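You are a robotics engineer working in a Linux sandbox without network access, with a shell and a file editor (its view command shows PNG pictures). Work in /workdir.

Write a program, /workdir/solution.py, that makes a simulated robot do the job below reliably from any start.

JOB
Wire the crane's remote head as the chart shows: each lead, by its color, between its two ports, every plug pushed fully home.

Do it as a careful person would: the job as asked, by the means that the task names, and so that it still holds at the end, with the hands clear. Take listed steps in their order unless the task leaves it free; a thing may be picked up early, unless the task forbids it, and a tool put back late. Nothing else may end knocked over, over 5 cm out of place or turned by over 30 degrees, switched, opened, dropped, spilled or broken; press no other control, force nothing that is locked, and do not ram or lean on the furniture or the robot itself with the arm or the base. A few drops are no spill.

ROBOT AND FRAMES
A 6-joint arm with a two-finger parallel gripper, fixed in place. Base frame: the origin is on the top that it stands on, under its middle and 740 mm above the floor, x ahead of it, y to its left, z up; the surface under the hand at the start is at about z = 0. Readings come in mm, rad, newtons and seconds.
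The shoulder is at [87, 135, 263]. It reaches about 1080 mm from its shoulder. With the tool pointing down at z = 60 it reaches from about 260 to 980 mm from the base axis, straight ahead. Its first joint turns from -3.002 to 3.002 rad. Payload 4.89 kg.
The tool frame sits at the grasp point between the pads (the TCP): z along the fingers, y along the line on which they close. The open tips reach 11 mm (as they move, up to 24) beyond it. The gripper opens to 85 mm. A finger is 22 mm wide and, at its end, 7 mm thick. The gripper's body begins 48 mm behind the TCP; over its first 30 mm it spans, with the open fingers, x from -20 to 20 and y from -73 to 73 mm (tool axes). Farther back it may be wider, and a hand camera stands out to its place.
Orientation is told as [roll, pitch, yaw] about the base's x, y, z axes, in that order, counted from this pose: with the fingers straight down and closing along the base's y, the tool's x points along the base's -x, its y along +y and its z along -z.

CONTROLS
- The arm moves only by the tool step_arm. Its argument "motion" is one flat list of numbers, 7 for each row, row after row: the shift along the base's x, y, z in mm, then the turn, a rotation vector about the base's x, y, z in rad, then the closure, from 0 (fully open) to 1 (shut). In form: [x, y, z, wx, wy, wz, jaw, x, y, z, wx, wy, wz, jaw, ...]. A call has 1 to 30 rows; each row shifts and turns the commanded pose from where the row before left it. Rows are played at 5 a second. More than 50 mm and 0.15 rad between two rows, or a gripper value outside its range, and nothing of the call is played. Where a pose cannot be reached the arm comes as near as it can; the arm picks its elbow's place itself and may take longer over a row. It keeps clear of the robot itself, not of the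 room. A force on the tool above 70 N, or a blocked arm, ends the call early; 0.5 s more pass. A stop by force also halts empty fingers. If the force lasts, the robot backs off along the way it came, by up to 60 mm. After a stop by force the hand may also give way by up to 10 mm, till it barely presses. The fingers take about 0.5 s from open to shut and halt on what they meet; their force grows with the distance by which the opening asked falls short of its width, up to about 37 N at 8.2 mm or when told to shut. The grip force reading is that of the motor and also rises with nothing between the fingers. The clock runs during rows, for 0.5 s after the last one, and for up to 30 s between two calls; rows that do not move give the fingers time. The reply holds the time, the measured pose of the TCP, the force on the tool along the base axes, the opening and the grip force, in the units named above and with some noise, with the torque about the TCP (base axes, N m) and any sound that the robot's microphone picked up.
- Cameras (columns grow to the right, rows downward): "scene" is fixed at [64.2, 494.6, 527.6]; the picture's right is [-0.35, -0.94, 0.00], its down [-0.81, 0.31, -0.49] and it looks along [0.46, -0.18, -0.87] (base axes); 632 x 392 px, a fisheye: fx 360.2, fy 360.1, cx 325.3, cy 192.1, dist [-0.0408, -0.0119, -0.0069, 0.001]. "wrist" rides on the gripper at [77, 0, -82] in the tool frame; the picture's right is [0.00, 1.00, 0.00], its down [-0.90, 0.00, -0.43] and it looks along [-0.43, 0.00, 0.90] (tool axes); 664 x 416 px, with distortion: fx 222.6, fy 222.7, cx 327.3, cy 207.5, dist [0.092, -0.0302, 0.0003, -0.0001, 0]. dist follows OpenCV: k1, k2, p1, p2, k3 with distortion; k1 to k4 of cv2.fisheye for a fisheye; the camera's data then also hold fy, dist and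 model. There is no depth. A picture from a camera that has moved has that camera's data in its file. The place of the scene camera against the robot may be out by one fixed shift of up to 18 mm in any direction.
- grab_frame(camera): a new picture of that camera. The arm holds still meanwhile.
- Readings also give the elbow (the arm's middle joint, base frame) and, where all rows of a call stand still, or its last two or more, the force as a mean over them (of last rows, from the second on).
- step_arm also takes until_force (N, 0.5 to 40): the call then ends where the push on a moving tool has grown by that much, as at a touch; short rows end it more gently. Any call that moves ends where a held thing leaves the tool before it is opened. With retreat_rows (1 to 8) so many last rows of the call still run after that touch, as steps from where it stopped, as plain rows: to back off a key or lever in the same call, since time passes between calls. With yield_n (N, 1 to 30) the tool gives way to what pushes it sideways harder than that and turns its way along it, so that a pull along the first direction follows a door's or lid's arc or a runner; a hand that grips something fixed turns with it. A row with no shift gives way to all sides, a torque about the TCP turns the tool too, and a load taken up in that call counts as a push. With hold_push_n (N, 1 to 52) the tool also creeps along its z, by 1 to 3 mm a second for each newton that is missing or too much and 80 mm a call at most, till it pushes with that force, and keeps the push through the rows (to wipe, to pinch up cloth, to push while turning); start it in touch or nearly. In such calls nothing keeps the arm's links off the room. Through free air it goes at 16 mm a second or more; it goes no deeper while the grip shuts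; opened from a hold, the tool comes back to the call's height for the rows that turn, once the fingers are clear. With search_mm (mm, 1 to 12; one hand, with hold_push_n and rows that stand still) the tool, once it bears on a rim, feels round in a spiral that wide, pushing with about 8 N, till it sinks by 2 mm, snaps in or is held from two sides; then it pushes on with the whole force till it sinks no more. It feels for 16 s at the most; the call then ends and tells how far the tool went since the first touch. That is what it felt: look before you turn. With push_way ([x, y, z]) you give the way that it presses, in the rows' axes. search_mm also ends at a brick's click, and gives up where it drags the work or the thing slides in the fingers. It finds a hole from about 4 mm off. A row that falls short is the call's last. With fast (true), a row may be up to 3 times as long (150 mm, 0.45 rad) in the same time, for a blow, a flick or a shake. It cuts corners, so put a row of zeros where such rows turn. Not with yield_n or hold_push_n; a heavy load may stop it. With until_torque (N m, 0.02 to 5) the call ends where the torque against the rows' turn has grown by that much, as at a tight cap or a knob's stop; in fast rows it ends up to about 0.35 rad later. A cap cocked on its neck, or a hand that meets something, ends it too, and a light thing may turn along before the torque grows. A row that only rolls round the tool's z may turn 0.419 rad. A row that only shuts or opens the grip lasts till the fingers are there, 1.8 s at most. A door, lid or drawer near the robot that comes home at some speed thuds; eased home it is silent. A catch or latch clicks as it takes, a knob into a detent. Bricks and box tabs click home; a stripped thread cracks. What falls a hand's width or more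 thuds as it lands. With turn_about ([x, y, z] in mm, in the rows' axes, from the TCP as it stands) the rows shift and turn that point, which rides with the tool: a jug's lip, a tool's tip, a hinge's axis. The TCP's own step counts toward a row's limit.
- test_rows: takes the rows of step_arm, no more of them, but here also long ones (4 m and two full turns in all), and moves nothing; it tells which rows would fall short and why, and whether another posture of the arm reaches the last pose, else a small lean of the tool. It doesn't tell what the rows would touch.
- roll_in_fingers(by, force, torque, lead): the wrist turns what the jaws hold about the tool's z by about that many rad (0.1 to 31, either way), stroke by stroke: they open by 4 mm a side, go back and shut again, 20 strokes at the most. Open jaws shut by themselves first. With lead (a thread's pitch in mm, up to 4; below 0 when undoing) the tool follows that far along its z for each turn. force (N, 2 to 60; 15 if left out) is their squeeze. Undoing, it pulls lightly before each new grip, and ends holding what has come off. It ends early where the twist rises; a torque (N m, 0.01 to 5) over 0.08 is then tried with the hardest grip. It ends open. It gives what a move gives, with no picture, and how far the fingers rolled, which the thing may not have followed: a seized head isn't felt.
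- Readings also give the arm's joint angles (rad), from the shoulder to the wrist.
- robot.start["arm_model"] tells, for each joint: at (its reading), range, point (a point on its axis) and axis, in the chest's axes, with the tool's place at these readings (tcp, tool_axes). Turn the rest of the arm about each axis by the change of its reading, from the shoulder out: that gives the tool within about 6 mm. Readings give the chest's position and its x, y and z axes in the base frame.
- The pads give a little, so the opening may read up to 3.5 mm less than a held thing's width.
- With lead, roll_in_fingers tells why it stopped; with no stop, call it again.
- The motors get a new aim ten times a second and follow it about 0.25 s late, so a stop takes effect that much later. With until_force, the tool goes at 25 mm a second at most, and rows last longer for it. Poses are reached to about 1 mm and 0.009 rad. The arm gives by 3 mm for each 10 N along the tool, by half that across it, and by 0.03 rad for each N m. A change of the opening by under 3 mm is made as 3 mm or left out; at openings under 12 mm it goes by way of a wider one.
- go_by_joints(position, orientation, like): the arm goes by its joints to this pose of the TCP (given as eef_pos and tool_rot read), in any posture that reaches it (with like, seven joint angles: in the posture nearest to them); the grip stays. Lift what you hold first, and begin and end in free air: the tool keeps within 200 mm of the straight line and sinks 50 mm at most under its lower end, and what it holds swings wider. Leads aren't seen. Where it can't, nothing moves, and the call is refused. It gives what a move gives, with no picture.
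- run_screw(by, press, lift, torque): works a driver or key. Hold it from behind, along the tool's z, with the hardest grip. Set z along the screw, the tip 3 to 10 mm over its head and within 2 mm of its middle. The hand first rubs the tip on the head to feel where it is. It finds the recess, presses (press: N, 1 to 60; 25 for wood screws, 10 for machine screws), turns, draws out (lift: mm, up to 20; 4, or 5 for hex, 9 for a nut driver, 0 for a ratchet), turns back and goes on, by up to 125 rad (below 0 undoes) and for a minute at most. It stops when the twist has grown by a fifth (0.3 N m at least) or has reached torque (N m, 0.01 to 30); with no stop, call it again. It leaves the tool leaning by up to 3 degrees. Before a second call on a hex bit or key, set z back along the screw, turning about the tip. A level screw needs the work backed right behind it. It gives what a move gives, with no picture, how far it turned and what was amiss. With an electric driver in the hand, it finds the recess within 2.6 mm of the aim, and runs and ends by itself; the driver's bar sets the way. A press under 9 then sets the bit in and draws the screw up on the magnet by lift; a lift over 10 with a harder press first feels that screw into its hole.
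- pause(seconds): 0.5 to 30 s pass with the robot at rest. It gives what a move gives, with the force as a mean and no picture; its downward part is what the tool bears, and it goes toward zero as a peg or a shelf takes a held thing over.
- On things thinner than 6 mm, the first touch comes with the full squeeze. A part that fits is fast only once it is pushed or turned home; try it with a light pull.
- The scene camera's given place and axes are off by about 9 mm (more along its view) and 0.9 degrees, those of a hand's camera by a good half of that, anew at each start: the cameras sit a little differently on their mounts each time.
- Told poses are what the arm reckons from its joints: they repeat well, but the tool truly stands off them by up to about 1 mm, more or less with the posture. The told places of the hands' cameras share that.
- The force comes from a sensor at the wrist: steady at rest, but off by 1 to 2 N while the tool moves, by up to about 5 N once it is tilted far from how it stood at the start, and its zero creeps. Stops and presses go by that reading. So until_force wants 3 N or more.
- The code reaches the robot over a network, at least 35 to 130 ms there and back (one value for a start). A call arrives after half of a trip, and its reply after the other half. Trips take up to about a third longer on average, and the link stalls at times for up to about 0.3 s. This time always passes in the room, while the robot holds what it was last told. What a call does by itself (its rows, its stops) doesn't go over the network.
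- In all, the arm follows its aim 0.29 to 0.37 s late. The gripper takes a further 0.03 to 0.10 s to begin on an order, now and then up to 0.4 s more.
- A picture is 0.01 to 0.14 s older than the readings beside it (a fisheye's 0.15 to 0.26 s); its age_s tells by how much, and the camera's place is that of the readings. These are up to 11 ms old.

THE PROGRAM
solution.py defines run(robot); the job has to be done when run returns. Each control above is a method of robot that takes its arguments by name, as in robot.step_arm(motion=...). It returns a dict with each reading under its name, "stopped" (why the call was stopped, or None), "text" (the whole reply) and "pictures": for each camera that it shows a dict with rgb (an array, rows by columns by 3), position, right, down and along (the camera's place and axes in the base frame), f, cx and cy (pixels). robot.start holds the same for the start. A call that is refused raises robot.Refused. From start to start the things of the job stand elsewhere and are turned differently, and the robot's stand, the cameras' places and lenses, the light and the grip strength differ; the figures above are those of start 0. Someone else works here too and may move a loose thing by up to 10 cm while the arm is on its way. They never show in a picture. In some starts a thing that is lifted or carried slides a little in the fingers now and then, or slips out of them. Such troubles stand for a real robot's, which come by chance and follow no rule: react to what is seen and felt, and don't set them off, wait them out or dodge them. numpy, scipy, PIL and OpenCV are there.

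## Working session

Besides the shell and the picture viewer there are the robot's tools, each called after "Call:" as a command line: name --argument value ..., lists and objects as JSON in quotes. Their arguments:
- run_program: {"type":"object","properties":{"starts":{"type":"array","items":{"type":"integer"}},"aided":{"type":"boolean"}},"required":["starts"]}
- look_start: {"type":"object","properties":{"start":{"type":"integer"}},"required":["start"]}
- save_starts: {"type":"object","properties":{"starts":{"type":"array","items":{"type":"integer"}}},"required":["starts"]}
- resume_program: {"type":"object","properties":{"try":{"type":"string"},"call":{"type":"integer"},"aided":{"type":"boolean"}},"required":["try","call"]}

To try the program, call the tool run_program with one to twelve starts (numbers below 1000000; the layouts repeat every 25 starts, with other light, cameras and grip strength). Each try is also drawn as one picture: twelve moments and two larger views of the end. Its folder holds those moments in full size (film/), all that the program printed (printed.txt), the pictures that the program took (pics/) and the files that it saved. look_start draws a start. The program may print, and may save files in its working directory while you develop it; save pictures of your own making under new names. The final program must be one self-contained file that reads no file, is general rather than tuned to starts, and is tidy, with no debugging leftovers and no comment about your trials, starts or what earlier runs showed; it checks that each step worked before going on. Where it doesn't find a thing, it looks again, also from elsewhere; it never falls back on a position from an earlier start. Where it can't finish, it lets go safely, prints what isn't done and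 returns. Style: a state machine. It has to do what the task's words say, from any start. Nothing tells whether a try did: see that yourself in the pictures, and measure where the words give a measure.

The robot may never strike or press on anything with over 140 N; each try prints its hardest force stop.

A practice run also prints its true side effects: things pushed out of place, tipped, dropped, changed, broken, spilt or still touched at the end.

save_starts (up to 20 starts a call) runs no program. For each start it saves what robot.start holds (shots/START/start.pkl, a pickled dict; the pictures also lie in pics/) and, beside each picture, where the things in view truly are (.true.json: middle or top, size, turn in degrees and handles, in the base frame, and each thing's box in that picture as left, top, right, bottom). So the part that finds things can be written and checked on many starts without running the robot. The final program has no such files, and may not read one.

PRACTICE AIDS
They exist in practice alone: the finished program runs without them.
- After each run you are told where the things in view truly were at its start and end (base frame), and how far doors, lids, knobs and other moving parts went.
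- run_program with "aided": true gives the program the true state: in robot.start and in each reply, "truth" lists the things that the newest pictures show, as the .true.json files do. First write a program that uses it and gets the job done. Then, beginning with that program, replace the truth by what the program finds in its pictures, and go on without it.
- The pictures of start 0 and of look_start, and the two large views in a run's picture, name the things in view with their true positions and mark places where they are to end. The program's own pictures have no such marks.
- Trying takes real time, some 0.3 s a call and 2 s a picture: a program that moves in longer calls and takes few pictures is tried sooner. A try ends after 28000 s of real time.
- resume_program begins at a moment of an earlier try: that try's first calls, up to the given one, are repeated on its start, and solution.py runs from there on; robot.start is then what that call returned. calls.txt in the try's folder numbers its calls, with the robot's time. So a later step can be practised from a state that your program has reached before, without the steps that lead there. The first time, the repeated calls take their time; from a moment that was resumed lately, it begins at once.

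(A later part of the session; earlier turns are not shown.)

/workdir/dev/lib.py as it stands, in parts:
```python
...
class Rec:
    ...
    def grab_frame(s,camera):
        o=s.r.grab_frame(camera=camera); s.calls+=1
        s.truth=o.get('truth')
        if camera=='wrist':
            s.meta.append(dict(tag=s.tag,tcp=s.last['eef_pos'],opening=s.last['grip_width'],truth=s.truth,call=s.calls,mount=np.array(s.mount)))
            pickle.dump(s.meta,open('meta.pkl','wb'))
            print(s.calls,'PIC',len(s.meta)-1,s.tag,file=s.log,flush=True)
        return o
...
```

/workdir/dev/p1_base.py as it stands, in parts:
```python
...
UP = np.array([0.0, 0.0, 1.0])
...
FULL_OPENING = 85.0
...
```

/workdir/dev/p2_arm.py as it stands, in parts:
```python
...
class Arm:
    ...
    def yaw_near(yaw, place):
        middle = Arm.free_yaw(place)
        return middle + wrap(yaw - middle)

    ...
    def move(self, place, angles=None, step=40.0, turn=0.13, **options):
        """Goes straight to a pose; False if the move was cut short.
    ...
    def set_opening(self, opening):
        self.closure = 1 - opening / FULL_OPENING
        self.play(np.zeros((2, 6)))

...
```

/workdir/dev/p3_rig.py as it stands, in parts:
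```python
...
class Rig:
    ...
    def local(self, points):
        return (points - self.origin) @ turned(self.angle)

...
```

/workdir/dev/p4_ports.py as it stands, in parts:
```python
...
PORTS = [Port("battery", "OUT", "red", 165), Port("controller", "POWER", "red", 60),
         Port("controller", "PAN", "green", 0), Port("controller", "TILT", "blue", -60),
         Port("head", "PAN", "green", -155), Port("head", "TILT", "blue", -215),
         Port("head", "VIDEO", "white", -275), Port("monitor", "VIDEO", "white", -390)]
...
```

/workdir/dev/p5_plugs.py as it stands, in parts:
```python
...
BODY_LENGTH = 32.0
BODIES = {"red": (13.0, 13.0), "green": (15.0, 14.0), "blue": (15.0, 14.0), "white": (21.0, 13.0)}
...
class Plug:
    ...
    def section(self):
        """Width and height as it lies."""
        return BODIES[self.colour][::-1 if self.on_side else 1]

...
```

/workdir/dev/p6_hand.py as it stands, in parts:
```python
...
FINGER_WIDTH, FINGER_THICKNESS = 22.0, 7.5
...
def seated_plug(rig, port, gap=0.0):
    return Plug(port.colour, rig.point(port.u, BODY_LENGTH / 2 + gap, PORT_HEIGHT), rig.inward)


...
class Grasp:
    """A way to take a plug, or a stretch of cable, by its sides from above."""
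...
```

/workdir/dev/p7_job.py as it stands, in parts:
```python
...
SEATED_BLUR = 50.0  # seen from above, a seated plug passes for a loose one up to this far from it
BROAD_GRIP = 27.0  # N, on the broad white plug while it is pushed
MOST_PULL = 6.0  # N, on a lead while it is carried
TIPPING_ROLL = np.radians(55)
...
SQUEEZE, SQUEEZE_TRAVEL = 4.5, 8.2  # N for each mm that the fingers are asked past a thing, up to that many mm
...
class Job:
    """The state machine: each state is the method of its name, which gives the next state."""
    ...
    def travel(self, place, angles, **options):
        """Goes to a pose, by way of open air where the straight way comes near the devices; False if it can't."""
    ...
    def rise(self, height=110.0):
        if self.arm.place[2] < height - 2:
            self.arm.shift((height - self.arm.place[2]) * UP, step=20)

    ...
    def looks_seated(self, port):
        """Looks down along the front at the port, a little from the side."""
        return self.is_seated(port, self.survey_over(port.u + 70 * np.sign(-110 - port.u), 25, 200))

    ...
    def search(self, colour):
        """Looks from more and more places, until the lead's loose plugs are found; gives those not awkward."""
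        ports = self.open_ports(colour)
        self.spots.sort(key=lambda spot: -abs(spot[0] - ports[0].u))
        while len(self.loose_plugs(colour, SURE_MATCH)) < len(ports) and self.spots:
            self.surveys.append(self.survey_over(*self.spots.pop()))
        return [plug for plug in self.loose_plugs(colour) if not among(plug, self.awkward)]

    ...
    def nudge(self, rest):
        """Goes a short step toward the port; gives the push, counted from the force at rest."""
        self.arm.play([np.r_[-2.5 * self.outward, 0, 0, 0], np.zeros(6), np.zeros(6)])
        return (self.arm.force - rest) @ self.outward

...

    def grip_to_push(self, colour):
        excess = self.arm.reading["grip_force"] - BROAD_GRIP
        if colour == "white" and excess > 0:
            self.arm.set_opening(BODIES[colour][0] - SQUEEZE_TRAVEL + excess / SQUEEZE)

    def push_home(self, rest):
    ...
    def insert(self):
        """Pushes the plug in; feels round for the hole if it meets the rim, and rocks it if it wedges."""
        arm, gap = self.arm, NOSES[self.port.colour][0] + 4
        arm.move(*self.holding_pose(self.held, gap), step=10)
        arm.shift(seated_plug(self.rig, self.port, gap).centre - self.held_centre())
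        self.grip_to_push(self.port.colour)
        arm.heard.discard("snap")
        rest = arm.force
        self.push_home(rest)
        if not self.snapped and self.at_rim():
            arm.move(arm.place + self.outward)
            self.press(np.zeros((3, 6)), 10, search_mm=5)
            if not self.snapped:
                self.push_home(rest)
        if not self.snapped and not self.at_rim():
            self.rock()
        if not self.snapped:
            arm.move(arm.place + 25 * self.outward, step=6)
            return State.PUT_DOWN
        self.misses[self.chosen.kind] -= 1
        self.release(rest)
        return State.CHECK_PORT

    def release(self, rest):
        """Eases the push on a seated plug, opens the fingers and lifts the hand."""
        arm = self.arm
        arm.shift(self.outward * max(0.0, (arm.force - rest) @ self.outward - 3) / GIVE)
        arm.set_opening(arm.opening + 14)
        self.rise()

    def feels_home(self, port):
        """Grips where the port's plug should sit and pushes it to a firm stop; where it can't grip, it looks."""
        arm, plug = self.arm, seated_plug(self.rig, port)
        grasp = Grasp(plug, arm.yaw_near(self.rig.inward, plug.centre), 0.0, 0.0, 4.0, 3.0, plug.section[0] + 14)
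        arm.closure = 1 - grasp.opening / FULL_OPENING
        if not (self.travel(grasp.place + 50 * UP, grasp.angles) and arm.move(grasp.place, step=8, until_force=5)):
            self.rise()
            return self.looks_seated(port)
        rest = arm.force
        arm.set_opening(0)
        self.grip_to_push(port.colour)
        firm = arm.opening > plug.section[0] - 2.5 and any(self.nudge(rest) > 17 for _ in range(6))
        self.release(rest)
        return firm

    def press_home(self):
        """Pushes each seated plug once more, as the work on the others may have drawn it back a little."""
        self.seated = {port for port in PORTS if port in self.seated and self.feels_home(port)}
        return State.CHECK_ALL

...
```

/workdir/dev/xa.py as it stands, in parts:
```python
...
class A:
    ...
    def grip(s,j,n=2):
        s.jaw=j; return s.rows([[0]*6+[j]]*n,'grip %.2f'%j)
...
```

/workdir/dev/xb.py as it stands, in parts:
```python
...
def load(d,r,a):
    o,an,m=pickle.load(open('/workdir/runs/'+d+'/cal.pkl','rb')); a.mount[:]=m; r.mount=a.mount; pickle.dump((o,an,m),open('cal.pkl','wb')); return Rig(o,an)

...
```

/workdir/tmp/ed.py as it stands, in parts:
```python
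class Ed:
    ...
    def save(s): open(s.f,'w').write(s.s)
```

```bash
cd /workdir; ls runs/046_start310; cat runs/046_start310/printed.txt | tail -30; tail -12 runs/046_start310/calls.txt | cut -c1-400; ls runs/046_start310/pics | tail -3
```

```text
calls.txt
film
film.png
pics
printed.txt
solution.py
356 558.7 s step_arm
357 558.8 s grab_frame
358 562.4 s step_arm
359 562.5 s grab_frame
360 563.8 s step_arm
361 563.9 s grab_frame
362 566.7 s step_arm
363 566.8 s grab_frame
364 568.5 s step_arm
365 568.6 s grab_frame
366 570.2 s step_arm
367 570.3 s grab_frame
410_wrist.png
412_wrist.json
412_wrist.png
```

View /workdir/runs/046_start310/film.png

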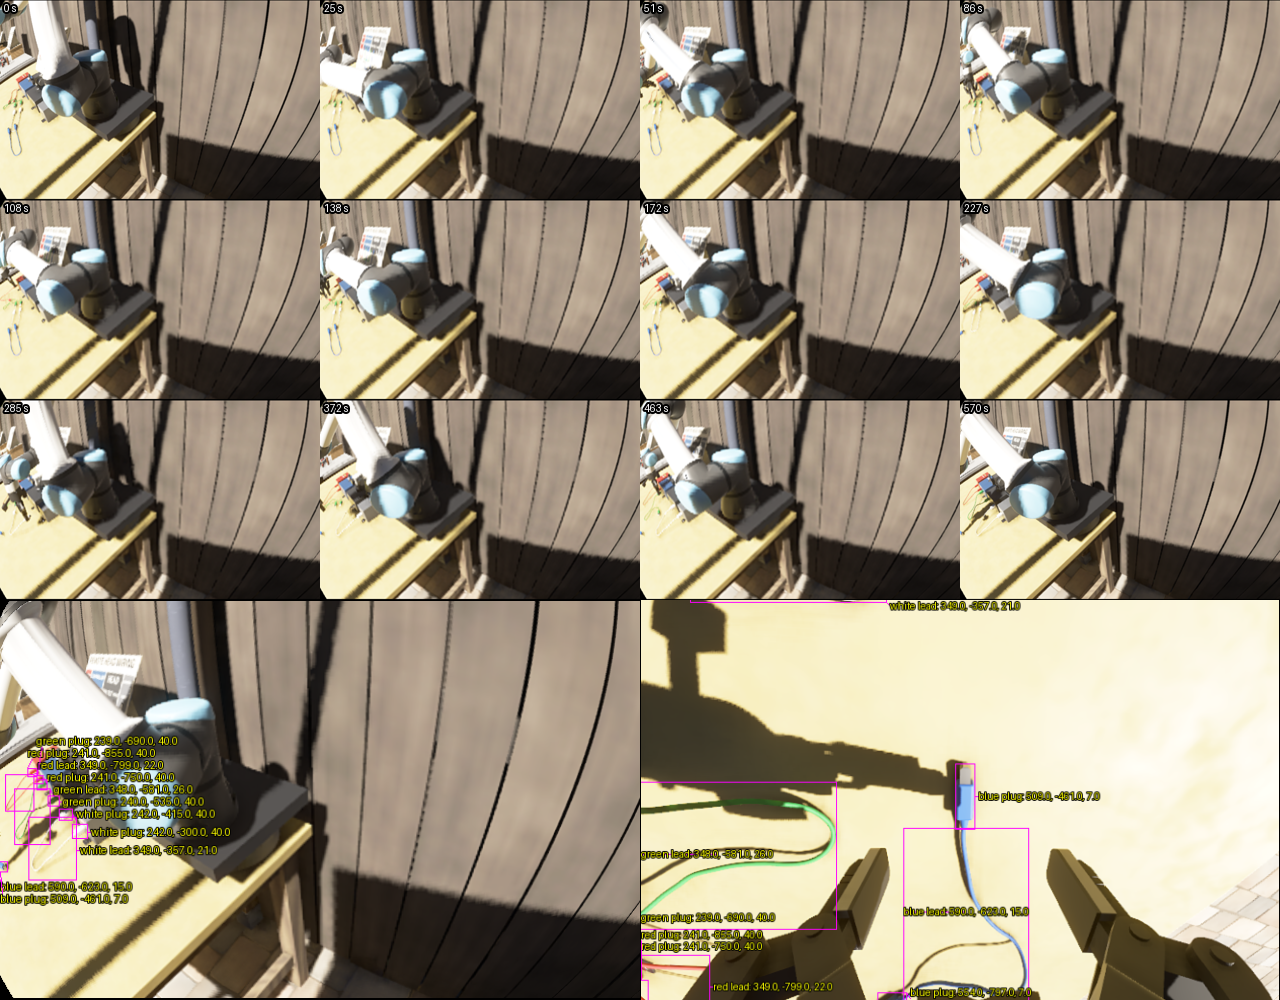

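```bash
cd /workdir && ls runs/046_start310/pics | grep png | tr '\n' ' ' | cut -c1-1500; echo; cat runs/046_start310/pics/412_wrist.json; echo; cat dev/lib.py | head -90; ls -la --time-style=full-iso runs/046_start310 runs/046_start310/pics | sed -n '1,10p;$p'; ls -la --time-style=full-iso runs/046_start3*/film.png; free -g; nproc
```

```text
000_scene.png 000_wrist.png 004_wrist.png 006_wrist.png 009_wrist.png 011_wrist.png 014_wrist.png 016_wrist.png 019_wrist.png 021_wrist.png 023_wrist.png 026_wrist.png 028_wrist.png 031_wrist.png 033_wrist.png 036_wrist.png 038_wrist.png 041_wrist.png 044_wrist.png 046_wrist.png 048_wrist.png 051_wrist.png 053_wrist.png 055_wrist.png 058_wrist.png 061_wrist.png 065_wrist.png 069_wrist.png 097_wrist.png 100_wrist.png 102_wrist.png 104_wrist.png 107_wrist.png 109_wrist.png 111_wrist.png 117_wrist.png 141_wrist.png 143_wrist.png 145_wrist.png 148_wrist.png 150_wrist.png 152_wrist.png 155_wrist.png 157_wrist.png 161_wrist.png 178_wrist.png 180_wrist.png 182_wrist.png 185_wrist.png 187_wrist.png 189_wrist.png 191_wrist.png 195_wrist.png 220_wrist.png 222_wrist.png 224_wrist.png 227_wrist.png 229_wrist.png 231_wrist.png 233_wrist.png 237_wrist.png 262_wrist.png 264_wrist.png 267_wrist.png 269_wrist.png 271_wrist.png 273_wrist.png 276_wrist.png 280_wrist.png 287_wrist.png 303_wrist.png 305_wrist.png 307_wrist.png 309_wrist.png 312_wrist.png 314_wrist.png 316_wrist.png 320_wrist.png 342_wrist.png 344_wrist.png 347_wrist.png 349_wrist.png 351_wrist.png 353_wrist.png 355_wrist.png 359_wrist.png 383_wrist.png 385_wrist.png 387_wrist.png 390_wrist.png 392_wrist.png 394_wrist.png 396_wrist.png 398_wrist.png 400_wrist.png 402_wrist.png 404_wrist.png 406_wrist.png 408_wrist.png 410_wrist.png 412_wrist.png 

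{"position": [480.9, -401.7, 166.4], "right": [0.9084, 0.4183, 0.0031], "down": [0.3756, -0.819, 0.4338], "along": [0.184, -0.3929, -0.901], "f": 222.6, "cx": 327.3, "cy": 207.5, "fy": 222.7, "dist": [0.092, -0.0302, 0.0003, -0.0001, 0], "model": "radial", "age_s": 0.044}
import glob,os,pickle,sys
for _f in sorted(glob.glob('/workdir/dev/p[0-9]*.py')):
    exec(compile(open(_f).read(),_f,'exec'))
def oldviews(d):
    out=[]
    for f in sorted(glob.glob(f'{d}/e*.pkl'),key=lambda f:int(f.split('/e')[-1][:-4])):
        o=pickle.load(open(f,'rb'))
        if 'wrist' in o['pictures']:
            v=View(o['pictures']['wrist'],o['reading']['eef_pos'],o['reading']['grip_width'],np.zeros(6)); v.truth=o.get('truth'); out.append(v)
    return out
def grid(ims,cols,name='/workdir/tmp/g.png'):
    ims=[np.uint8(np.clip(i if i.ndim==3 else np.dstack([i]*3),0,255)) for i in ims]
    h=max(i.shape[0] for i in ims); w=max(i.shape[1] for i in ims)
    ims=[np.pad(i,((0,h-i.shape[0]),(0,w-i.shape[1]),(0,0))) for i in ims]
    while len(ims)%cols: ims.append(ims[0]*0)
    cv2.imwrite(name,np.vstack([np.hstack(ims[i:i+cols]) for i in range(0,len(ims),cols)])[:,:,::-1])
def label(im,t,y=14):
    im=np.ascontiguousarray(np.uint8(np.clip(im if im.ndim==3 else np.dstack([im]*3),0,255))); cv2.putText(im,str(t),(3,y),0,0.45,(255,0,255),1); return im
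class Rec:
    """dev wrapper: logs each picture's readings and truth"""
    def __init__(s,robot):
        s.r=robot; s.start=robot.start; s.Refused=robot.Refused; s.last=robot.start; s.meta=[]; s.tag=''; s.truth=robot.start.get('truth'); s.calls=0; s.mount=np.zeros(6); s.log=open('moves.txt','w')
    def step_arm(s,**k):
        o=s.r.step_arm(**k); s.last=o; s.calls+=1
        ex=[l for l in o['text'].split('\n') if l.startswith(('heard','the tool went','mean force','out of reach'))]
        print(s.calls,s.tag,'t',o['time'],len(k['motion'])//7,{a:b for a,b in k.items() if a!='motion'},o['eef_pos'],o['tool_rot'],'F',o['contact_force'],'w',o['grip_width'],o['grip_force'],'q7',o['joint angles'][-1],(o['stopped'] or '')[:90],ex,file=s.log,flush=True)
        return o
    def __getattr__(s,n):
        f=getattr(s.r,n)
        def g(**k):
            s.calls+=1; o=f(**k); print(s.calls,n,o['text'][:150].replace('\n',' '),file=s.log,flush=True); return o
        return g
    def grab_frame(s,camera):
        o=s.r.grab_frame(camera=camera); s.calls+=1
        s.truth=o.get('truth')
        if camera=='wrist':
            s.meta.append(dict(tag=s.tag,tcp=s.last['eef_pos'],opening=s.last['grip_width'],truth=s.truth,call=s.calls,mount=np.array(s.mount)))
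            pickle.dump(s.meta,open('meta.pkl','wb'))
            print(s.calls,'PIC',len(s.meta)-1,s.tag,file=s.log,flush=True)
        return o
import json
def rundirs(pat):
    return sorted(glob.glob('/workdir/runs/'+pat),key=lambda d:(int(d.split('/')[-1].split('_')[0]),int(''.join(c for c in d.split('start')[-1].split('_')[0] if c.isdigit()))))
def views(d,tag=None,mount=None,idx=None):
    meta=pickle.load(open(d+'/meta.pkl','rb')); fs=sorted(glob.glob(d+'/pics/*_wrist.png'),key=lambda f:int(f.split('/')[-1].split('_')[0]))[-len(meta):]
    out=[]
    for i,(m,f) in enumerate(zip(meta,fs)):
        if tag is not None and not m['tag'].startswith(tag): continue
        if idx is not None and i not in idx: continue
        p=json.load(open(f[:-4]+'.json')); p['rgb']=cv2.imread(f)[:,:,::-1].copy()
        v=View(p,m['tcp'],m['opening'],m.get('mount',np.zeros(6)) if mount is None else mount); v.truth=m['truth']; v.tag=m['tag']; v.file=f; v.told=np.array(p['position']); v.i=i; out.append(v)
    return out
def showmaps(maps,table=None):
    im=np.zeros(maps['red'].shape+(3,))
    for c,k in (('red',(255,0,0)),('green',(0,220,0)),('blue',(40,70,255)),('white',(255,255,255))): im+=maps[c][...,None]*k
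    if table is not None: im=im*(0.35+0.65*table[...,None])+(1-table[...,None])*[40,0,40]
    return im
def dataset():
    C=pickle.load(open('/workdir/tmp/cal.pkl','rb'))
    return [(d,Rig(o,a),m) for d,(o,a,m) in C.items() if not d.endswith('23')]
def trueplugs(truth,colour=None):
    out=[]
    for t in truth or []:
        if t['name'].endswith('plug') and (colour is None or t['name'].startswith(colour)):
            c=t['name'].split()[0]; y=np.radians(t['yaw']+90); p=np.radians(t['tilt']-90)
            out.append(Plug(c,np.array(t['centre'])-turned(y,p)[:,0]*NOSES[c][0]/2,y,p))
    return out
def drawplug(im,view,p,col=(255,0,255),k=1,off=(0,0)):
    for part in p.outlines():
        cv2.polylines(im,[np.int32(cv2.convexHull(np.float32((view.project(part)-off+.5)*k-.5))*16)],True,col,1,cv2.LINE_AA,4)
runs/046_start310:
total 1464
drwxr-xr-x   4 agent agent    4096 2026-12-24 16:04:32.604420832 +0000 .
drwxr-xr-x 202 agent agent    4096 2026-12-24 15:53:20.524392484 +0000 ..
-rw-r--r--   1 agent agent    7737 1970-01-01 00:00:00.000000000 +0000 calls.txt
drwxr-xr-x   2 agent agent    4096 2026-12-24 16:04:32.556420830 +0000 film
-rw-r--r--   1 agent agent 1376903 1970-01-01 00:00:00.000000000 +0000 film.png
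drwxr-xr-x   2 agent agent   12288 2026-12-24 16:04:00.188419464 +0000 pics
-rw-r--r--   1 agent agent       0 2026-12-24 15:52:49.637124614 +0000 printed.txt
-rw-r--r--   1 agent agent   82659 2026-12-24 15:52:49.332272996 +0000 solution.py
-rw-r--r-- 1 agent agent 401413 1970-01-01 00:00:00.000000000 +0000 412_wrist.png
-rw-r--r-- 1 agent agent 1728336 1970-01-01 00:00:00.000000000 +0000 runs/046_start300/film.png
-rw-r--r-- 1 agent agent 1771912 1970-01-01 00:00:00.000000000 +0000 runs/046_start301/film.png
-rw-r--r-- 1 agent agent 1661929 1970-01-01 00:00:00.000000000 +0000 runs/046_start302/film.png
-rw-r--r-- 1 agent agent 1614292 1970-01-01 00:00:00.000000000 +0000 runs/046_start303/film.png
-rw-r--r-- 1 agent agent 1603827 1970-01-01 00:00:00.000000000 +0000 runs/046_start304/film.png
-rw-r--r-- 1 agent agent 1654245 1970-01-01 00:00:00.000000000 +0000 runs/046_start305/film.png
-rw-r--r-- 1 agent agent 1285046 1970-01-01 00:00:00.000000000 +0000 runs/046_start306/film.png
-rw-r--r-- 1 agent agent 1739518 1970-01-01 00:00:00.000000000 +0000 runs/046_start307/film.png
-rw-r--r-- 1 agent agent 1405998 1970-01-01 00:00:00.000000000 +0000 runs/046_start308/film.png
-rw-r--r-- 1 agent agent 1668569 1970-01-01 00:00:00.000000000 +0000 runs/046_start309/film.png
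-rw-r--r-- 1 agent agent 1376903 1970-01-01 00:00:00.000000000 +0000 runs/046_start310/film.png
-rw-r--r-- 1 agent agent 1844035 1970-01-01 00:00:00.000000000 +0000 runs/046_start311/film.png
               total        used        free      shared  buff/cache   available
Mem:               3           0           3           0           0           3
Swap:              0           0           0
2
```

```bash
cd /workdir && free -m; cat tmp/dep.py; tail -75 runs/046_start302/calls.txt | awk '{printf "%s:%s:%s ",$1,$2,substr($4,1,4)}'; cat > solution.py <<'EOF'
import numpy as np
def run(robot):
    print(robot.start['eef_pos'])
    for i in range(8):
        o=robot.grab_frame(camera='wrist')
        print([(t['centre'],t['yaw'],t['tilt']) for t in o['truth'] if t['name']=='white plug'])
        robot.pause(seconds=0.5+0.37*i)
EOF
```

```text
               total        used        free      shared  buff/cache   available
Mem:            3984         355        3448          13         410        3629
Swap:              0           0           0
import sys; sys.path.insert(0,'/workdir')
from dev.lib import *
from collections import defaultdict
R=defaultdict(list); shown=0
for d in sum([rundirs(p) for p in sys.argv[1:]],[]):
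    o,an,m=pickle.load(open(d+'/cal.pkl','rb')); n=int(d.split('start')[-1]); an=np.round(an/(np.pi/4))*np.pi/4
    rig=Rig(np.r_[np.round(o[:2]/5)*5,0],an); meta=pickle.load(open(d+'/meta.pkl','rb')); last={}
    for x in meta[-8:]:
        for t in x['truth'] or []:
            if t['name'].endswith('plug'):
                u,v,z=rig.local(np.array(t['centre'])); p=min(PORTS,key=lambda p:abs(p.u-u))
                if v<25 and z>30:
                    last[p]=v-16+NOSES[p.colour][0]/2
                    if not shown: print(t); shown=1
    for p,g in last.items(): R[p.colour].append((round(g,1),n,p.u))
for c,r in R.items(): print(c,sorted(Counter(float(g) for g,_,_ in r).items()),[(float(g),n,u) for g,n,u in sorted(r)[-3:]])
409:693.2:step 410:694.8:step 411:697.9:step 412:699.3:step 413:700.8:step 414:702.3:step 415:703.8:step 416:705.0:step 417:706.5:step 418:708.3:step 419:709.8:step 420:712.9:step 421:714.3:step 422:715.8:step 423:717.2:step 424:718.8:step 425:720.0:step 426:721.8:step 427:723.5:step 428:725.3:step 429:728.4:step 430:729.9:step 431:731.4:step 432:732.8:step 433:734.3:step 434:735.6:step 435:737.1:step 436:738.8:step 437:740.3:step 438:743.4:step 439:744.9:step 440:746.4:step 441:747.9:step 442:749.1:step 443:750.6:step 444:752.3:step 445:753.8:step 446:756.8:step 447:758.4:step 448:760.8:step 449:762.3:step 450:763.8:step 451:765.2:step 452:766.5:step 453:768.0:step 454:769.7:step 455:771.4:step 456:774.4:step 457:775.9:step 458:778.0:step 459:779.4:step 460:780.9:step 461:782.4:step 462:783.7:step 463:785.8:step 464:787.5:step 465:789.0:step 466:795.5:step 467:795.7:grab 468:797.5:step 469:797.8:grab 470:799.4:step 471:799.9:grab 472:801.5:step 473:801.8:grab 474:803.4:step 475:803.7:grab 476:805.4:step 477:805.6:grab 478:807.2:step 479:807.5:grab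 480:809.3:step 481:809.6:grab 482:811.0:step 483:813.1:step 
```

Call:
resume_program --try "046_start302" --call 483 --aided true

```text
start 302: the program ran to its end; ended at 833 s after 16 calls; force stops 0; side effects: none; picture: runs/047_start302/film.png
truly, at the start (base frame, mm): red lead middle [761.0, 302.0, 4.0]; red plug middle [663.0, 362.0, 7.0], turned 72.0 degrees; red plug middle [646.0, 313.0, 7.0], turned 71.0 degrees; green lead middle [650.0, 358.0, 3.0]; green plug middle [538.0, 428.0, 7.0], turned 69.0 degrees; green plug middle [520.0, 380.0, 7.0], turned 69.0 degrees; blue lead middle [312.0, 393.0, 4.0]; blue plug middle [427.0, 451.0, 7.0], turned -77.0 degrees; blue plug middle [445.0, 401.0, 7.0], turned -73.0 degrees; white lead middle [271.0, 357.0, 4.0]; white plug middle [382.0, 320.0, 7.0], turned -117.0 degrees; white plug middle [352.0, 281.0, 7.0], turned -120.0 degrees
truly, at the end (base frame, mm): red lead middle [752.0, 350.0, 22.0]; red plug middle [700.0, 241.0, 40.0], turned -180.0 degrees; red plug middle [805.0, 241.0, 40.0], turned -180.0 degrees; green lead middle [562.0, 361.0, 18.0]; green plug middle [485.0, 239.0, 40.0], turned -180.0 degrees; green plug middle [640.0, 239.0, 40.0], turned -180.0 degrees; blue lead middle [511.0, 295.0, 22.0]; blue plug middle [425.0, 239.0, 40.0], turned -180.0 degrees; blue plug middle [580.0, 240.0, 40.0], turned 180.0 degrees; white lead middle [312.0, 350.0, 20.0]; white plug middle [365.0, 242.0, 40.0], turned -180.0 degrees; white plug middle [250.0, 244.0, 39.0], turned -180.0 degrees
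[319.1, 410.8, 220.1]
[([365.0, 242.0, 40.0], -180.0, 90), ([250.0, 244.0, 39.0], -180.0, 94)]
[([365.0, 242.0, 40.0], -180.0, 90), ([250.0, 244.0, 39.0], -180.0, 94)]
[([365.0, 242.0, 40.0], -180.0, 90), ([250.0, 244.0, 39.0], -180.0, 94)]
[([365.0, 242.0, 40.0], -180.0, 90), ([250.0, 244.0, 39.0], -180.0, 94)]
[([365.0, 242.0, 40.0], -180.0, 90), ([250.0, 244.0, 39.0], -180.0, 94)]
[([365.0, 242.0, 40.0], -180.0, 90), ([250.0, 244.0, 39.0], -180.0, 94)]
[([365.0, 242.0, 40.0], -180.0, 90), ([250.0, 244.0, 39.0], -180.0, 94)]
[([365.0, 242.0, 40.0], -180.0, 90), ([250.0, 244.0, 39.0], -180.0, 94)]
```

```bash
cd /workdir && cat > tmp/mkcal.py <<'EOF'
import sys; sys.path.insert(0,'/workdir')
from tmp.rp import *
for r in sys.argv[1:]:
    d='/workdir/runs/'+r; P=load(d); rig,m=calib(P); pickle.dump((rig.origin,rig.angle,m),open(d+'/cal.pkl','wb')); print(r,rig,m.round(3))
EOF
python tmp/mkcal.py 046_start302 046_start300; cat > solution.py <<'EOF'
import sys; sys.path.insert(0,"/workdir")
from dev.drive import *
def run(robot):
    r=Rec(robot); job=Job(r)
    o,an,m=pickle.load(open('/workdir/runs/046_start302/cal.pkl','rb')); job.arm.mount[:]=m; job.rig=Rig(o,an)
    a=job.arm; P=a.play
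    def show(tag):
        t=robot.grab_frame(camera='wrist')['truth']
        print(tag,fmt(job.rig.local(a.place)),'F',fmt(a.force),'w',a.opening,a.reading['grip_force'],[l for l in a.reading['text'].split('\n') if 'heard' in l],[(t['centre'],t['yaw'],t['tilt']) for t in t if t['name']=='white plug' and t['centre'][0]<300])
    def play(rows,**k):
        o=P(rows,**k); show(len(rows)); return o
    a.play=play; show('start')
    print(job.feels_home(PORTS[-1]))
    print(job.feels_home(PORTS[-1]))
EOF
```

```text
046_start302 Rig(origin=array([640.58102041, 230.2759983 ,  -0.69030122]), angle=np.float64(0.0008989690295540011)) [ 4.640e+00  1.208e+00  9.191e+00 -5.000e-03  6.000e-03  1.200e-02]
046_start300 Rig(origin=array([640.68096808, 231.69688692,   0.67906791]), angle=np.float64(-0.00023297819656965097)) [-5.946e+00 -1.716e+00 -3.847e+00 -7.000e-03  1.000e-03 -4.000e-03]
```

Call:
resume_program --try "046_start302" --call 455 --aided true

```text
start 302: the program ran to its end; ended at 808 s after 45 calls; force stops 0; side effects: none; picture: runs/048_start302/film.png
truly, at the start (base frame, mm): red lead middle [761.0, 302.0, 4.0]; red plug middle [663.0, 362.0, 7.0], turned 72.0 degrees; red plug middle [646.0, 313.0, 7.0], turned 71.0 degrees; green lead middle [650.0, 358.0, 3.0]; green plug middle [538.0, 428.0, 7.0], turned 69.0 degrees; green plug middle [520.0, 380.0, 7.0], turned 69.0 degrees; blue lead middle [312.0, 393.0, 4.0]; blue plug middle [427.0, 451.0, 7.0], turned -77.0 degrees; blue plug middle [445.0, 401.0, 7.0], turned -73.0 degrees; white lead middle [271.0, 357.0, 4.0]; white plug middle [382.0, 320.0, 7.0], turned -117.0 degrees; white plug middle [352.0, 281.0, 7.0], turned -120.0 degrees
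truly, at the end (base frame, mm): red lead middle [752.0, 350.0, 22.0]; red plug middle [700.0, 241.0, 40.0], turned -180.0 degrees; red plug middle [805.0, 241.0, 40.0], turned -180.0 degrees; green lead middle [562.0, 361.0, 18.0]; green plug middle [485.0, 239.0, 40.0], turned -180.0 degrees; green plug middle [640.0, 239.0, 40.0], turned -180.0 degrees; blue lead middle [511.0, 295.0, 22.0]; blue plug middle [425.0, 239.0, 40.0], turned -180.0 degrees; blue plug middle [580.0, 240.0, 40.0], turned 180.0 degrees; white lead middle [313.0, 349.0, 20.0]; white plug middle [365.0, 242.0, 40.0], turned -180.0 degrees; white plug middle [250.0, 242.0, 39.0], turned 180.0 degrees; wiring chart middle [520.0, -19.0, 183.0], turned 180.0 degrees
start (-391.3,20.1,107.0) F (0.0,0.8,-0.6) w 34.8 0.0 [] [([251.0, 243.0, 41.0], 175.0, 88)]
2 (-389.9,20.9,108.0) F (0.2,0.8,-1.0) w 34.8 0.0 [] [([251.0, 243.0, 41.0], 175.0, 88)]
8 (-389.9,20.6,57.4) F (-0.2,1.3,0.0) w 34.8 0.1 [] [([251.0, 243.0, 41.0], 175.0, 88)]
2 (-390.8,20.8,57.0) F (-11.0,-3.5,16.2) w 21.1 29.8 [] [([250.0, 243.0, 40.0], 180.0, 90)]
2 (-391.0,21.4,55.7) F (-7.9,-3.1,17.1) w 20.8 30.1 [] [([250.0, 244.0, 39.0], 180.0, 92)]
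3 (-390.7,18.9,56.0) F (-0.6,5.3,-11.2) w 20.8 29.8 [] [([250.0, 242.0, 40.0], 180.0, 92)]
3 (-390.7,17.6,56.0) F (-10.5,6.7,13.8) w 20.8 29.3 [] [([250.0, 242.0, 40.0], 180.0, 92)]
3 (-390.7,16.4,56.1) F (-12.5,9.9,20.2) w 20.8 30.1 [] [([250.0, 242.0, 40.0], 180.0, 91)]
3 (-390.9,14.7,56.6) F (4.4,23.2,-13.0) w 20.8 29.2 [] [([250.0, 241.0, 40.0], 180.0, 90)]
2 (-390.7,16.7,56.2) F (-5.7,-2.0,19.5) w 20.8 30.3 [] [([250.0, 243.0, 39.0], 180.0, 92)]
2 (-390.8,16.9,56.0) F (-0.1,1.1,-0.6) w 35.2 0.0 [] [([250.0, 244.0, 39.0], 180.0, 94)]
4 (-389.8,17.4,112.2) F (-0.5,0.8,-0.8) w 35.2 0.0 [] [([250.0, 244.0, 39.0], 180.0, 94)]
True
2 (-390.0,20.4,107.0) F (-0.1,1.0,-0.4) w 35.2 0.1 [] [([250.0, 244.0, 39.0], 180.0, 94)]
8 (-389.9,20.7,57.5) F (0.0,0.6,-0.3) w 35.2 0.0 [] [([250.0, 244.0, 39.0], 180.0, 94)]
2 (-390.7,20.9,57.4) F (3.2,6.7,-6.2) w 21.1 29.4 [] [([250.0, 244.0, 38.0], 180.0, 95)]
2 (-391.1,21.2,56.3) F (-4.4,0.7,17.0) w 20.8 30.3 [] [([250.0, 244.0, 38.0], 180.0, 96)]
3 (-391.0,18.7,55.6) F (-4.6,7.5,14.6) w 20.8 29.8 [] [([250.0, 242.0, 38.0], 180.0, 98)]
3 (-390.9,17.6,56.6) F (-1.0,15.5,4.8) w 20.8 29.3 [] [([250.0, 242.0, 38.0], 180.0, 96)]
3 (-390.7,16.4,57.1) F (-9.1,13.3,19.3) w 20.8 29.7 [] [([250.0, 242.0, 39.0], 180.0, 95)]
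3 (-390.7,15.7,57.3) F (-4.0,21.8,6.3) w 20.8 30.0 [] [([250.0, 242.0, 39.0], 180.0, 94)]
2 (-390.7,16.2,57.1) F (-3.0,1.4,3.4) w 20.8 30.0 [] [([250.0, 242.0, 38.0], 180.0, 96)]
2 (-390.8,16.2,57.0) F (-0.2,0.9,-0.3) w 34.8 0.0 [] [([250.0, 242.0, 39.0], 180.0, 95)]
4 (-390.1,16.9,111.7) F (-0.2,0.6,-1.2) w 34.8 0.0 [] [([250.0, 242.0, 39.0], 180.0, 95)]
True
```

```bash
cd /workdir && grep PRESS_HOME runs/045_start250/moves.txt | tail -12 | cut -c1-200; cat > tmp/ch.py <<'EOF'
import re,glob,sys,ast,numpy as np
rows=[]
for d in sorted(sum([glob.glob('/workdir/runs/'+p) for p in sys.argv[1:]],[])):
    try: L=[l for l in open(d+'/moves.txt') if ' PRESS_HOME t ' in l]
    except: continue
    R=[]
    for l in L:
        m=re.search(r'F (\[.*?\]) w (\S+) (\S+)',l); R.append((np.array(ast.literal_eval(m.group(1))),float(m.group(2)),float(m.group(3))))
    segs=[];cur=[]
    for F,w,g in R:
        if 19.5<w<22.5 and g>5: cur.append((F,w,g))
        elif cur: segs.append(cur); cur=[]
    if segs:
        n=int(d.split('start')[-1])
        rows.append((segs[0][0][2],n,' | '.join('g%.0f>%.0f z0=%2.0f z%2.0f'%(s[0][2],s[-1][2],abs(s[0][0][2]),np.ptp([x[0][2] for x in s[1:]])) for s in segs[-2:])))
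for r in sorted(rows): print(r[1],r[1]%25,r[2])
EOF
python tmp/ch.py '04[2-5]*'
```

```text
417 PRESS_HOME t 618.3 2 {} [364.0, 249.9, 57.0] [0.0, 0.001, -1.571] F [0.2, 1.3, 0.1] w 20.8 26.5 q7 1.911  []
418 PRESS_HOME t 619.6 2 {} [364.0, 249.9, 57.0] [0.0, 0.001, -1.571] F [-0.1, 0.2, 0.2] w 34.7 0.0 q7 1.911  ['mean force: [-0.1, 0.41, 0.06]']
419 PRESS_HOME t 621.1 4 {} [363.9, 249.9, 110.2] [0.0, 0.001, -1.571] F [-0.4, 0.0, 0.5] w 34.7 0.3 q7 1.911  []
420 PRESS_HOME t 622.6 4 {} [248.9, 249.4, 107.0] [0.0, 0.001, -1.571] F [-0.2, 0.0, 0.3] w 34.7 0.1 q7 2.051  []
421 PRESS_HOME t 625.4 8 {'until_force': 5} [249.1, 249.8, 57.6] [0.0, 0.001, -1.571] F [-0.1, 0.7, 0.0] w 34.7 0.1 q7 2.051  []
422 PRESS_HOME t 626.7 2 {} [249.0, 250.0, 57.5] [0.0, 0.003, -1.571] F [-3.4, -3.2, 1.4] w 20.8 26.5 q7 2.049  ['mean force: [-0.37, 0.55, 2.44]']
423 PRESS_HOME t 628.0 3 {} [249.1, 249.4, 57.4] [-0.003, 0.01, -1.573] F [-1.0, 6.2, -4.4] w 20.8 26.2 q7 2.042  ['mean force: [-2.59, 7.05, 2.79]']
424 PRESS_HOME t 629.3 3 {} [248.9, 248.3, 57.6] [-0.002, 0.017, -1.571] F [-5.9, 10.4, 3.0] w 20.8 26.3 q7 2.033  ['mean force: [-2.78, 13.72, 3.19]']
425 PRESS_HOME t 630.6 3 {} [249.2, 247.5, 58.4] [0.0, 0.023, -1.571] F [1.0, 21.9, -2.0] w 20.8 26.6 q7 2.026  ['mean force: [-2.21, 19.93, 3.13]']
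426 PRESS_HOME t 631.6 2 {} [249.1, 248.4, 57.2] [0.0, 0.002, -1.571] F [-5.7, -4.9, 13.3] w 20.8 27.2 q7 2.046  []
427 PRESS_HOME t 633.8 2 {} [249.1, 248.7, 56.8] [0.0, 0.003, -1.571] F [-0.5, 0.1, 0.1] w 35.3 0.1 q7 2.044  ['mean force: [-0.46, 0.32, 0.39]']
428 PRESS_HOME t 635.3 4 {} [249.1, 248.8, 110.7] [0.0, 0.003, -1.571] F [-0.3, 0.3, 0.2] w 35.3 0.1 q7 2.046  []
261 11 g22>23 z0= 1 z 0 | g23>22 z0= 8 z 2
180 5 g24>24 z0= 3 z 1 | g24>23 z0= 3 z 5
213 13 g24>24 z0= 1 z 2 | g24>24 z0= 5 z 5
213 13 g24>24 z0= 2 z 1 | g24>24 z0= 4 z 4
255 5 g25>24 z0= 1 z 1 | g25>26 z0= 0 z 0
208 8 g25>25 z0= 1 z 0 | g25>26 z0= 9 z 4
221 21 g25>25 z0= 1 z 1 | g25>25 z0= 1 z 3
202 2 g26>25 z0= 3 z11 | g26>25 z0= 6 z10
270 20 g26>25 z0= 0 z 0 | g25>24 z0= 1 z21
202 2 g26>26 z0= 0 z 2 | g26>26 z0= 7 z24
250 0 g27>26 z0= 4 z 0 | g26>27 z0= 1 z18
259 9 g27>27 z0= 0 z 2 | g26>27 z0=11 z 1
207 7 g27>27 z0= 1 z 1 | g26>27 z0= 0 z 4
194 19 g27>26 z0= 0 z 2 | g26>27 z0= 5 z 7
185 10 g28>28 z0= 1 z 1 | g27>28 z0=10 z 9
239 14 g28>27 z0= 1 z 1 | g28>28 z0= 8 z13
178 3 g28>29 z0= 7 z 7
145 20 g29>29 z0= 1 z 9 | g29>29 z0= 8 z10
216 16 g29>28 z0= 1 z 1 | g29>29 z0= 9 z14
216 16 g29>29 z0= 1 z 1 | g29>29 z0=12 z17
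186 11 g29>19 z0= 0 z 1 | g30>18 z0= 4 z 9
172 22 g30>30 z0= 1 z 3 | g30>30 z0= 7 z13
252 2 g30>30 z0= 6 z18 | g30>30 z0=14 z24
266 16 g31>19 z0= 1 z 1 | g31>19 z0=16 z 7
272 22 g32>32 z0= 1 z 0 | g32>19 z0= 1 z 7
224 24 g32>32 z0= 8 z16
212 12 g33>32 z0= 1 z 3 | g33>32 z0= 3 z16
212 12 g33>33 z0= 1 z 1 | g33>33 z0=15 z21
176 1 g35>22 z0= 0 z 1 | g35>21 z0= 1 z 3
223 23 g37>24 z0= 0 z 1 | g37>24 z0= 6 z14
209 9 g38>20 z0= 0 z 2 | g38>20 z0=22 z12
209 9 g38>20 z0= 0 z 0 | g38>20 z0= 0 z11
256 6 g39>24 z0= 1 z 2
218 18 g40>24 z0= 0 z19
218 18 g40>24 z0=14 z19
273 23 g41>22 z0= 0 z 3 | g41>21 z0= 7 z 2
179 4 g41>26 z0=16 z 3 | g40>25 z0= 4 z 7
200 0 g42>25 z0=15 z 6 | g42>25 z0=17 z19
200 0 g42>26 z0= 1 z 0 | g42>25 z0=20 z15
263 13 g42>19 z0= 0 z 0 | g42>22 z0=25 z 9
192 17 g43>18 z0= 1 z 2 | g43>18 z0=10 z 1
139 14 g43>27 z0= 1 z 0 | g44>27 z0= 3 z 2
190 15 g44>20 z0= 1 z 0 | g44>18 z0=24 z 6
271 21 g44>27 z0= 1 z 8 | g44>26 z0=14 z12
206 6 g44>27 z0=14 z 5
206 6 g44>27 z0=17 z 6
```

```bash
cd /workdir && cat > tmp/e1.py <<'EOF'
import sys; sys.path.insert(0,'/workdir')
from tmp.ed import Ed
e=Ed('dev/p7_job.py')
e.rep('''    def feels_home(self, port):''','''    def press_home(self):''','''    def feels_home(self, port):
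        """Pushes the port's plug to a firm stop; where the fingers can't get there, it looks.

        The broad plug is pushed by its shoulders, with the fingers astride its cable, and the others in a grip.
        """
        arm, plug, broad = self.arm, seated_plug(self.rig, port), port.colour == "white"
        back = (BODY_LENGTH + FINGER_WIDTH) / 2 + 5 if broad else 4.0
        grasp = Grasp(plug, arm.yaw_near(self.rig.inward, plug.centre), 0.0, 0.0, back, 3.0, plug.section[0] + 14)
        arm.closure = 1 - grasp.opening / FULL_OPENING
        if not (self.travel(grasp.place + 50 * UP, grasp.angles) and arm.move(grasp.place, step=8, until_force=5)):
            self.rise()
            return self.looks_seated(port)
        rest = arm.force
        arm.set_opening(ASTRIDE_OPENING if broad else 0)
        firm = (broad or arm.opening > plug.section[0] - 2.5) and any(self.nudge(rest) > 17 for _ in range(8))
        self.release(rest)
        return firm

''')
e.sub('''    def grip_to_push(self, colour):
        excess = self.arm.reading["grip_force"] - BROAD_GRIP
        if colour == "white" and excess > 0:
            self.arm.set_opening(BODIES[colour][0] - SQUEEZE_TRAVEL + excess / SQUEEZE)
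''','''    def grip_to_push(self):
        excess = self.arm.reading["grip_force"] - BROAD_GRIP
        if self.plug.colour == "white" and excess > 0:
            self.arm.set_opening(self.plug.section[0] - SQUEEZE_TRAVEL + excess / SQUEEZE)
''')
e.sub("self.grip_to_push(self.port.colour)","self.grip_to_push()")
e.sub("BROAD_GRIP = 27.0  # N, on the broad white plug while it is pushed\n","BROAD_GRIP = 27.0  # N, on the broad white plug while it is pushed in\nASTRIDE_OPENING = 12.5\n")
e.save()
EOF
python tmp/e1.py; grep -n "\.maps\|\.strengths\|\.ground\|\.bare\|\.table" dev/p*.py dev/drive.py | cut -c1-170
```

```text
dev/p5_plugs.py:84:        self.table = self.table_mask(rig)
dev/p5_plugs.py:85:        self.ground = cv2.split(surroundings(view.rgb, self.table > 0.9))
dev/p5_plugs.py:88:        self.strengths = {
dev/p5_plugs.py:92:        self.maps = {colour: ramp(strength, 0, 1) for colour, strength in self.strengths.items()}
dev/p5_plugs.py:93:        vivid = np.maximum.reduce(list(self.maps.values()))
dev/p5_plugs.py:95:        fringe = cv2.dilate(self.maps["blue"], np.ones((3, 3)))
dev/p5_plugs.py:96:        self.strengths["white"] = np.minimum((pale - 0.04) / 0.12, 1.6) * (1 - np.maximum(vivid, fringe))
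dev/p5_plugs.py:97:        self.strengths["blue"] = np.maximum(self.strengths["blue"], fringe * ramp(pale, 0.1, 0.4))
dev/p5_plugs.py:98:        self.maps = {colour: ramp(strength, 0, 1) for colour, strength in self.strengths.items()}
dev/p5_plugs.py:99:        self.bare = self.table * (1 - np.maximum.reduce(list(self.maps.values())))
dev/p5_plugs.py:114:        table_red, table_green, table_blue = self.ground
dev/p5_plugs.py:121:        bare = (self.table > 0.9) & (cv2.dilate(vivid, np.ones((5, 5))) < 0.3)
dev/p5_plugs.py:130:        headroom = np.maximum(254 - self.ground[2], 1)
dev/p5_plugs.py:131:        return ramp((blue - self.ground[2]) / headroom, 0.7, 0.95) * ramp(headroom, 8, 16)
dev/p5_plugs.py:139:        return sample(self.table, self.view.project(np.concatenate(plug.outlines()[::3]))).mean()
dev/p5_plugs.py:146:        flat = sample(self.maps[colour] * self.table, self.view.project(grid))
dev/p5_plugs.py:166:        high = np.minimum(corners.max(0) + margin * scale + 1, survey.table.shape[::-1]).astype(int)
dev/p5_plugs.py:170:        strength = survey.strengths[plug.colour][at]
dev/p5_plugs.py:174:        metal = (survey.maps["white"][at] + survey.maps["blue"][at]) * (plug.colour != "white")
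dev/p5_plugs.py:176:        others = sum(survey.maps[colour][at] for colour in COLOURS if colour not in (plug.colour, "white"))
dev/p5_plugs.py:177:        self.weight = np.tile(survey.table[at] * stride / scale, 2)
dev/p5_plugs.py:274:                                    for layer in (survey.table, survey.maps[colour])] for survey in surveys], 1, 0)
dev/p5_plugs.py:291:    own = survey.maps[plug.colour]
dev/p5_plugs.py:292:    others = np.maximum.reduce([survey.maps[colour] for colour in COLOURS if colour != plug.colour])
dev/p6_hand.py:84:    return 1 - np.max([sample(survey.bare, survey.view.project(points)) for survey in surveys], 0)
dev/p6_hand.py:89:    shown, bare = np.moveaxis([[sample(layer, survey.view.project(points)) for layer in (survey.table, survey.bare)]
```

Call:
resume_program --try "046_start302" --call 455 --aided true

```text
start 302: the program ran to its end; ended at 805 s after 43 calls; force stops 0; side effects: none; picture: runs/049_start302/film.png
truly, at the start (base frame, mm): red lead middle [761.0, 302.0, 4.0]; red plug middle [663.0, 362.0, 7.0], turned 72.0 degrees; red plug middle [646.0, 313.0, 7.0], turned 71.0 degrees; green lead middle [650.0, 358.0, 3.0]; green plug middle [538.0, 428.0, 7.0], turned 69.0 degrees; green plug middle [520.0, 380.0, 7.0], turned 69.0 degrees; blue lead middle [312.0, 393.0, 4.0]; blue plug middle [427.0, 451.0, 7.0], turned -77.0 degrees; blue plug middle [445.0, 401.0, 7.0], turned -73.0 degrees; white lead middle [271.0, 357.0, 4.0]; white plug middle [382.0, 320.0, 7.0], turned -117.0 degrees; white plug middle [352.0, 281.0, 7.0], turned -120.0 degrees
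truly, at the end (base frame, mm): red lead middle [752.0, 350.0, 22.0]; red plug middle [700.0, 241.0, 40.0], turned -180.0 degrees; red plug middle [805.0, 241.0, 40.0], turned -180.0 degrees; green lead middle [562.0, 361.0, 18.0]; green plug middle [485.0, 239.0, 40.0], turned -180.0 degrees; green plug middle [640.0, 239.0, 40.0], turned -180.0 degrees; blue lead middle [511.0, 295.0, 22.0]; blue plug middle [425.0, 239.0, 40.0], turned -180.0 degrees; blue plug middle [580.0, 240.0, 40.0], turned 180.0 degrees; white lead middle [313.0, 349.0, 22.0]; white plug middle [365.0, 242.0, 40.0], turned -180.0 degrees; white plug middle [250.0, 242.0, 40.0], turned 180.0 degrees; wiring chart middle [520.0, -19.0, 183.0], turned 180.0 degrees
start (-391.3,20.1,107.0) F (0.0,0.8,-0.6) w 34.8 0.0 [] [([251.0, 243.0, 41.0], 175.0, 88)]
2 (-389.7,48.4,107.8) F (0.0,0.8,-0.7) w 34.8 0.0 [] [([251.0, 243.0, 41.0], 175.0, 88)]
8 (-389.9,48.4,57.3) F (-0.2,1.3,-0.2) w 34.8 0.1 [] [([251.0, 243.0, 41.0], 175.0, 88)]
2 (-389.9,48.4,57.3) F (-0.2,1.2,0.0) w 12.8 0.1 [] [([251.0, 243.0, 41.0], 175.0, 88)]
3 (-389.4,46.4,57.1) F (-0.1,1.2,-0.2) w 12.8 0.1 [] [([251.0, 243.0, 41.0], 175.0, 88)]
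3 (-389.9,44.9,57.1) F (-1.2,5.8,-1.4) w 13.2 0.6 [] [([251.0, 243.0, 41.0], 175.0, 88)]
3 (-390.8,43.8,56.7) F (-3.4,12.0,-2.7) w 13.7 1.7 [] [([251.0, 242.0, 40.0], 177.0, 89)]
3 (-391.6,42.9,56.4) F (-7.3,17.6,-4.0) w 12.0 4.2 [] [([251.0, 242.0, 40.0], 179.0, 89)]
3 (-391.6,42.7,56.6) F (-8.5,25.9,-5.1) w 12.0 4.1 [] [([251.0, 242.0, 40.0], 179.0, 89)]
2 (-389.8,43.9,56.9) F (0.0,1.3,-0.1) w 10.8 0.0 [] [([250.0, 242.0, 40.0], 180.0, 89)]
2 (-389.8,44.0,56.8) F (-0.3,1.0,-0.4) w 24.8 0.0 [] [([250.0, 242.0, 40.0], 180.0, 89)]
4 (-390.1,43.8,111.2) F (-0.1,0.6,-1.0) w 24.8 0.1 [] [([250.0, 242.0, 40.0], 180.0, 89)]
True
2 (-389.9,48.3,106.9) F (-0.2,1.1,-0.4) w 34.8 0.1 [] [([250.0, 242.0, 40.0], 180.0, 89)]
8 (-389.8,48.1,58.1) F (-0.5,1.1,-0.8) w 34.8 0.0 [] [([250.0, 242.0, 40.0], 180.0, 89)]
2 (-389.6,48.1,58.1) F (-0.4,1.0,-0.4) w 12.8 0.0 [] [([250.0, 242.0, 40.0], 180.0, 89)]
3 (-389.3,45.9,57.9) F (0.2,0.7,-0.8) w 12.8 0.0 [] [([250.0, 242.0, 40.0], 180.0, 89)]
3 (-390.4,43.3,57.6) F (-0.2,2.8,-0.5) w 12.8 0.1 [] [([250.0, 242.0, 40.0], 180.0, 89)]
3 (-390.2,43.1,57.5) F (-1.4,8.4,-1.4) w 12.8 0.2 [] [([250.0, 242.0, 40.0], 180.0, 90)]
3 (-390.1,42.8,57.7) F (-3.8,19.7,-2.2) w 12.8 0.1 [] [([250.0, 242.0, 40.0], 180.0, 90)]
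2 (-389.9,43.8,57.6) F (0.0,1.2,-0.8) w 12.8 0.1 [] [([250.0, 242.0, 40.0], 180.0, 90)]
2 (-390.0,43.8,57.6) F (0.2,1.2,-0.9) w 26.8 0.1 [] [([250.0, 242.0, 40.0], 180.0, 90)]
4 (-390.1,43.6,110.8) F (0.0,0.6,-0.9) w 26.8 0.0 [] [([250.0, 242.0, 40.0], 180.0, 90)]
True
```

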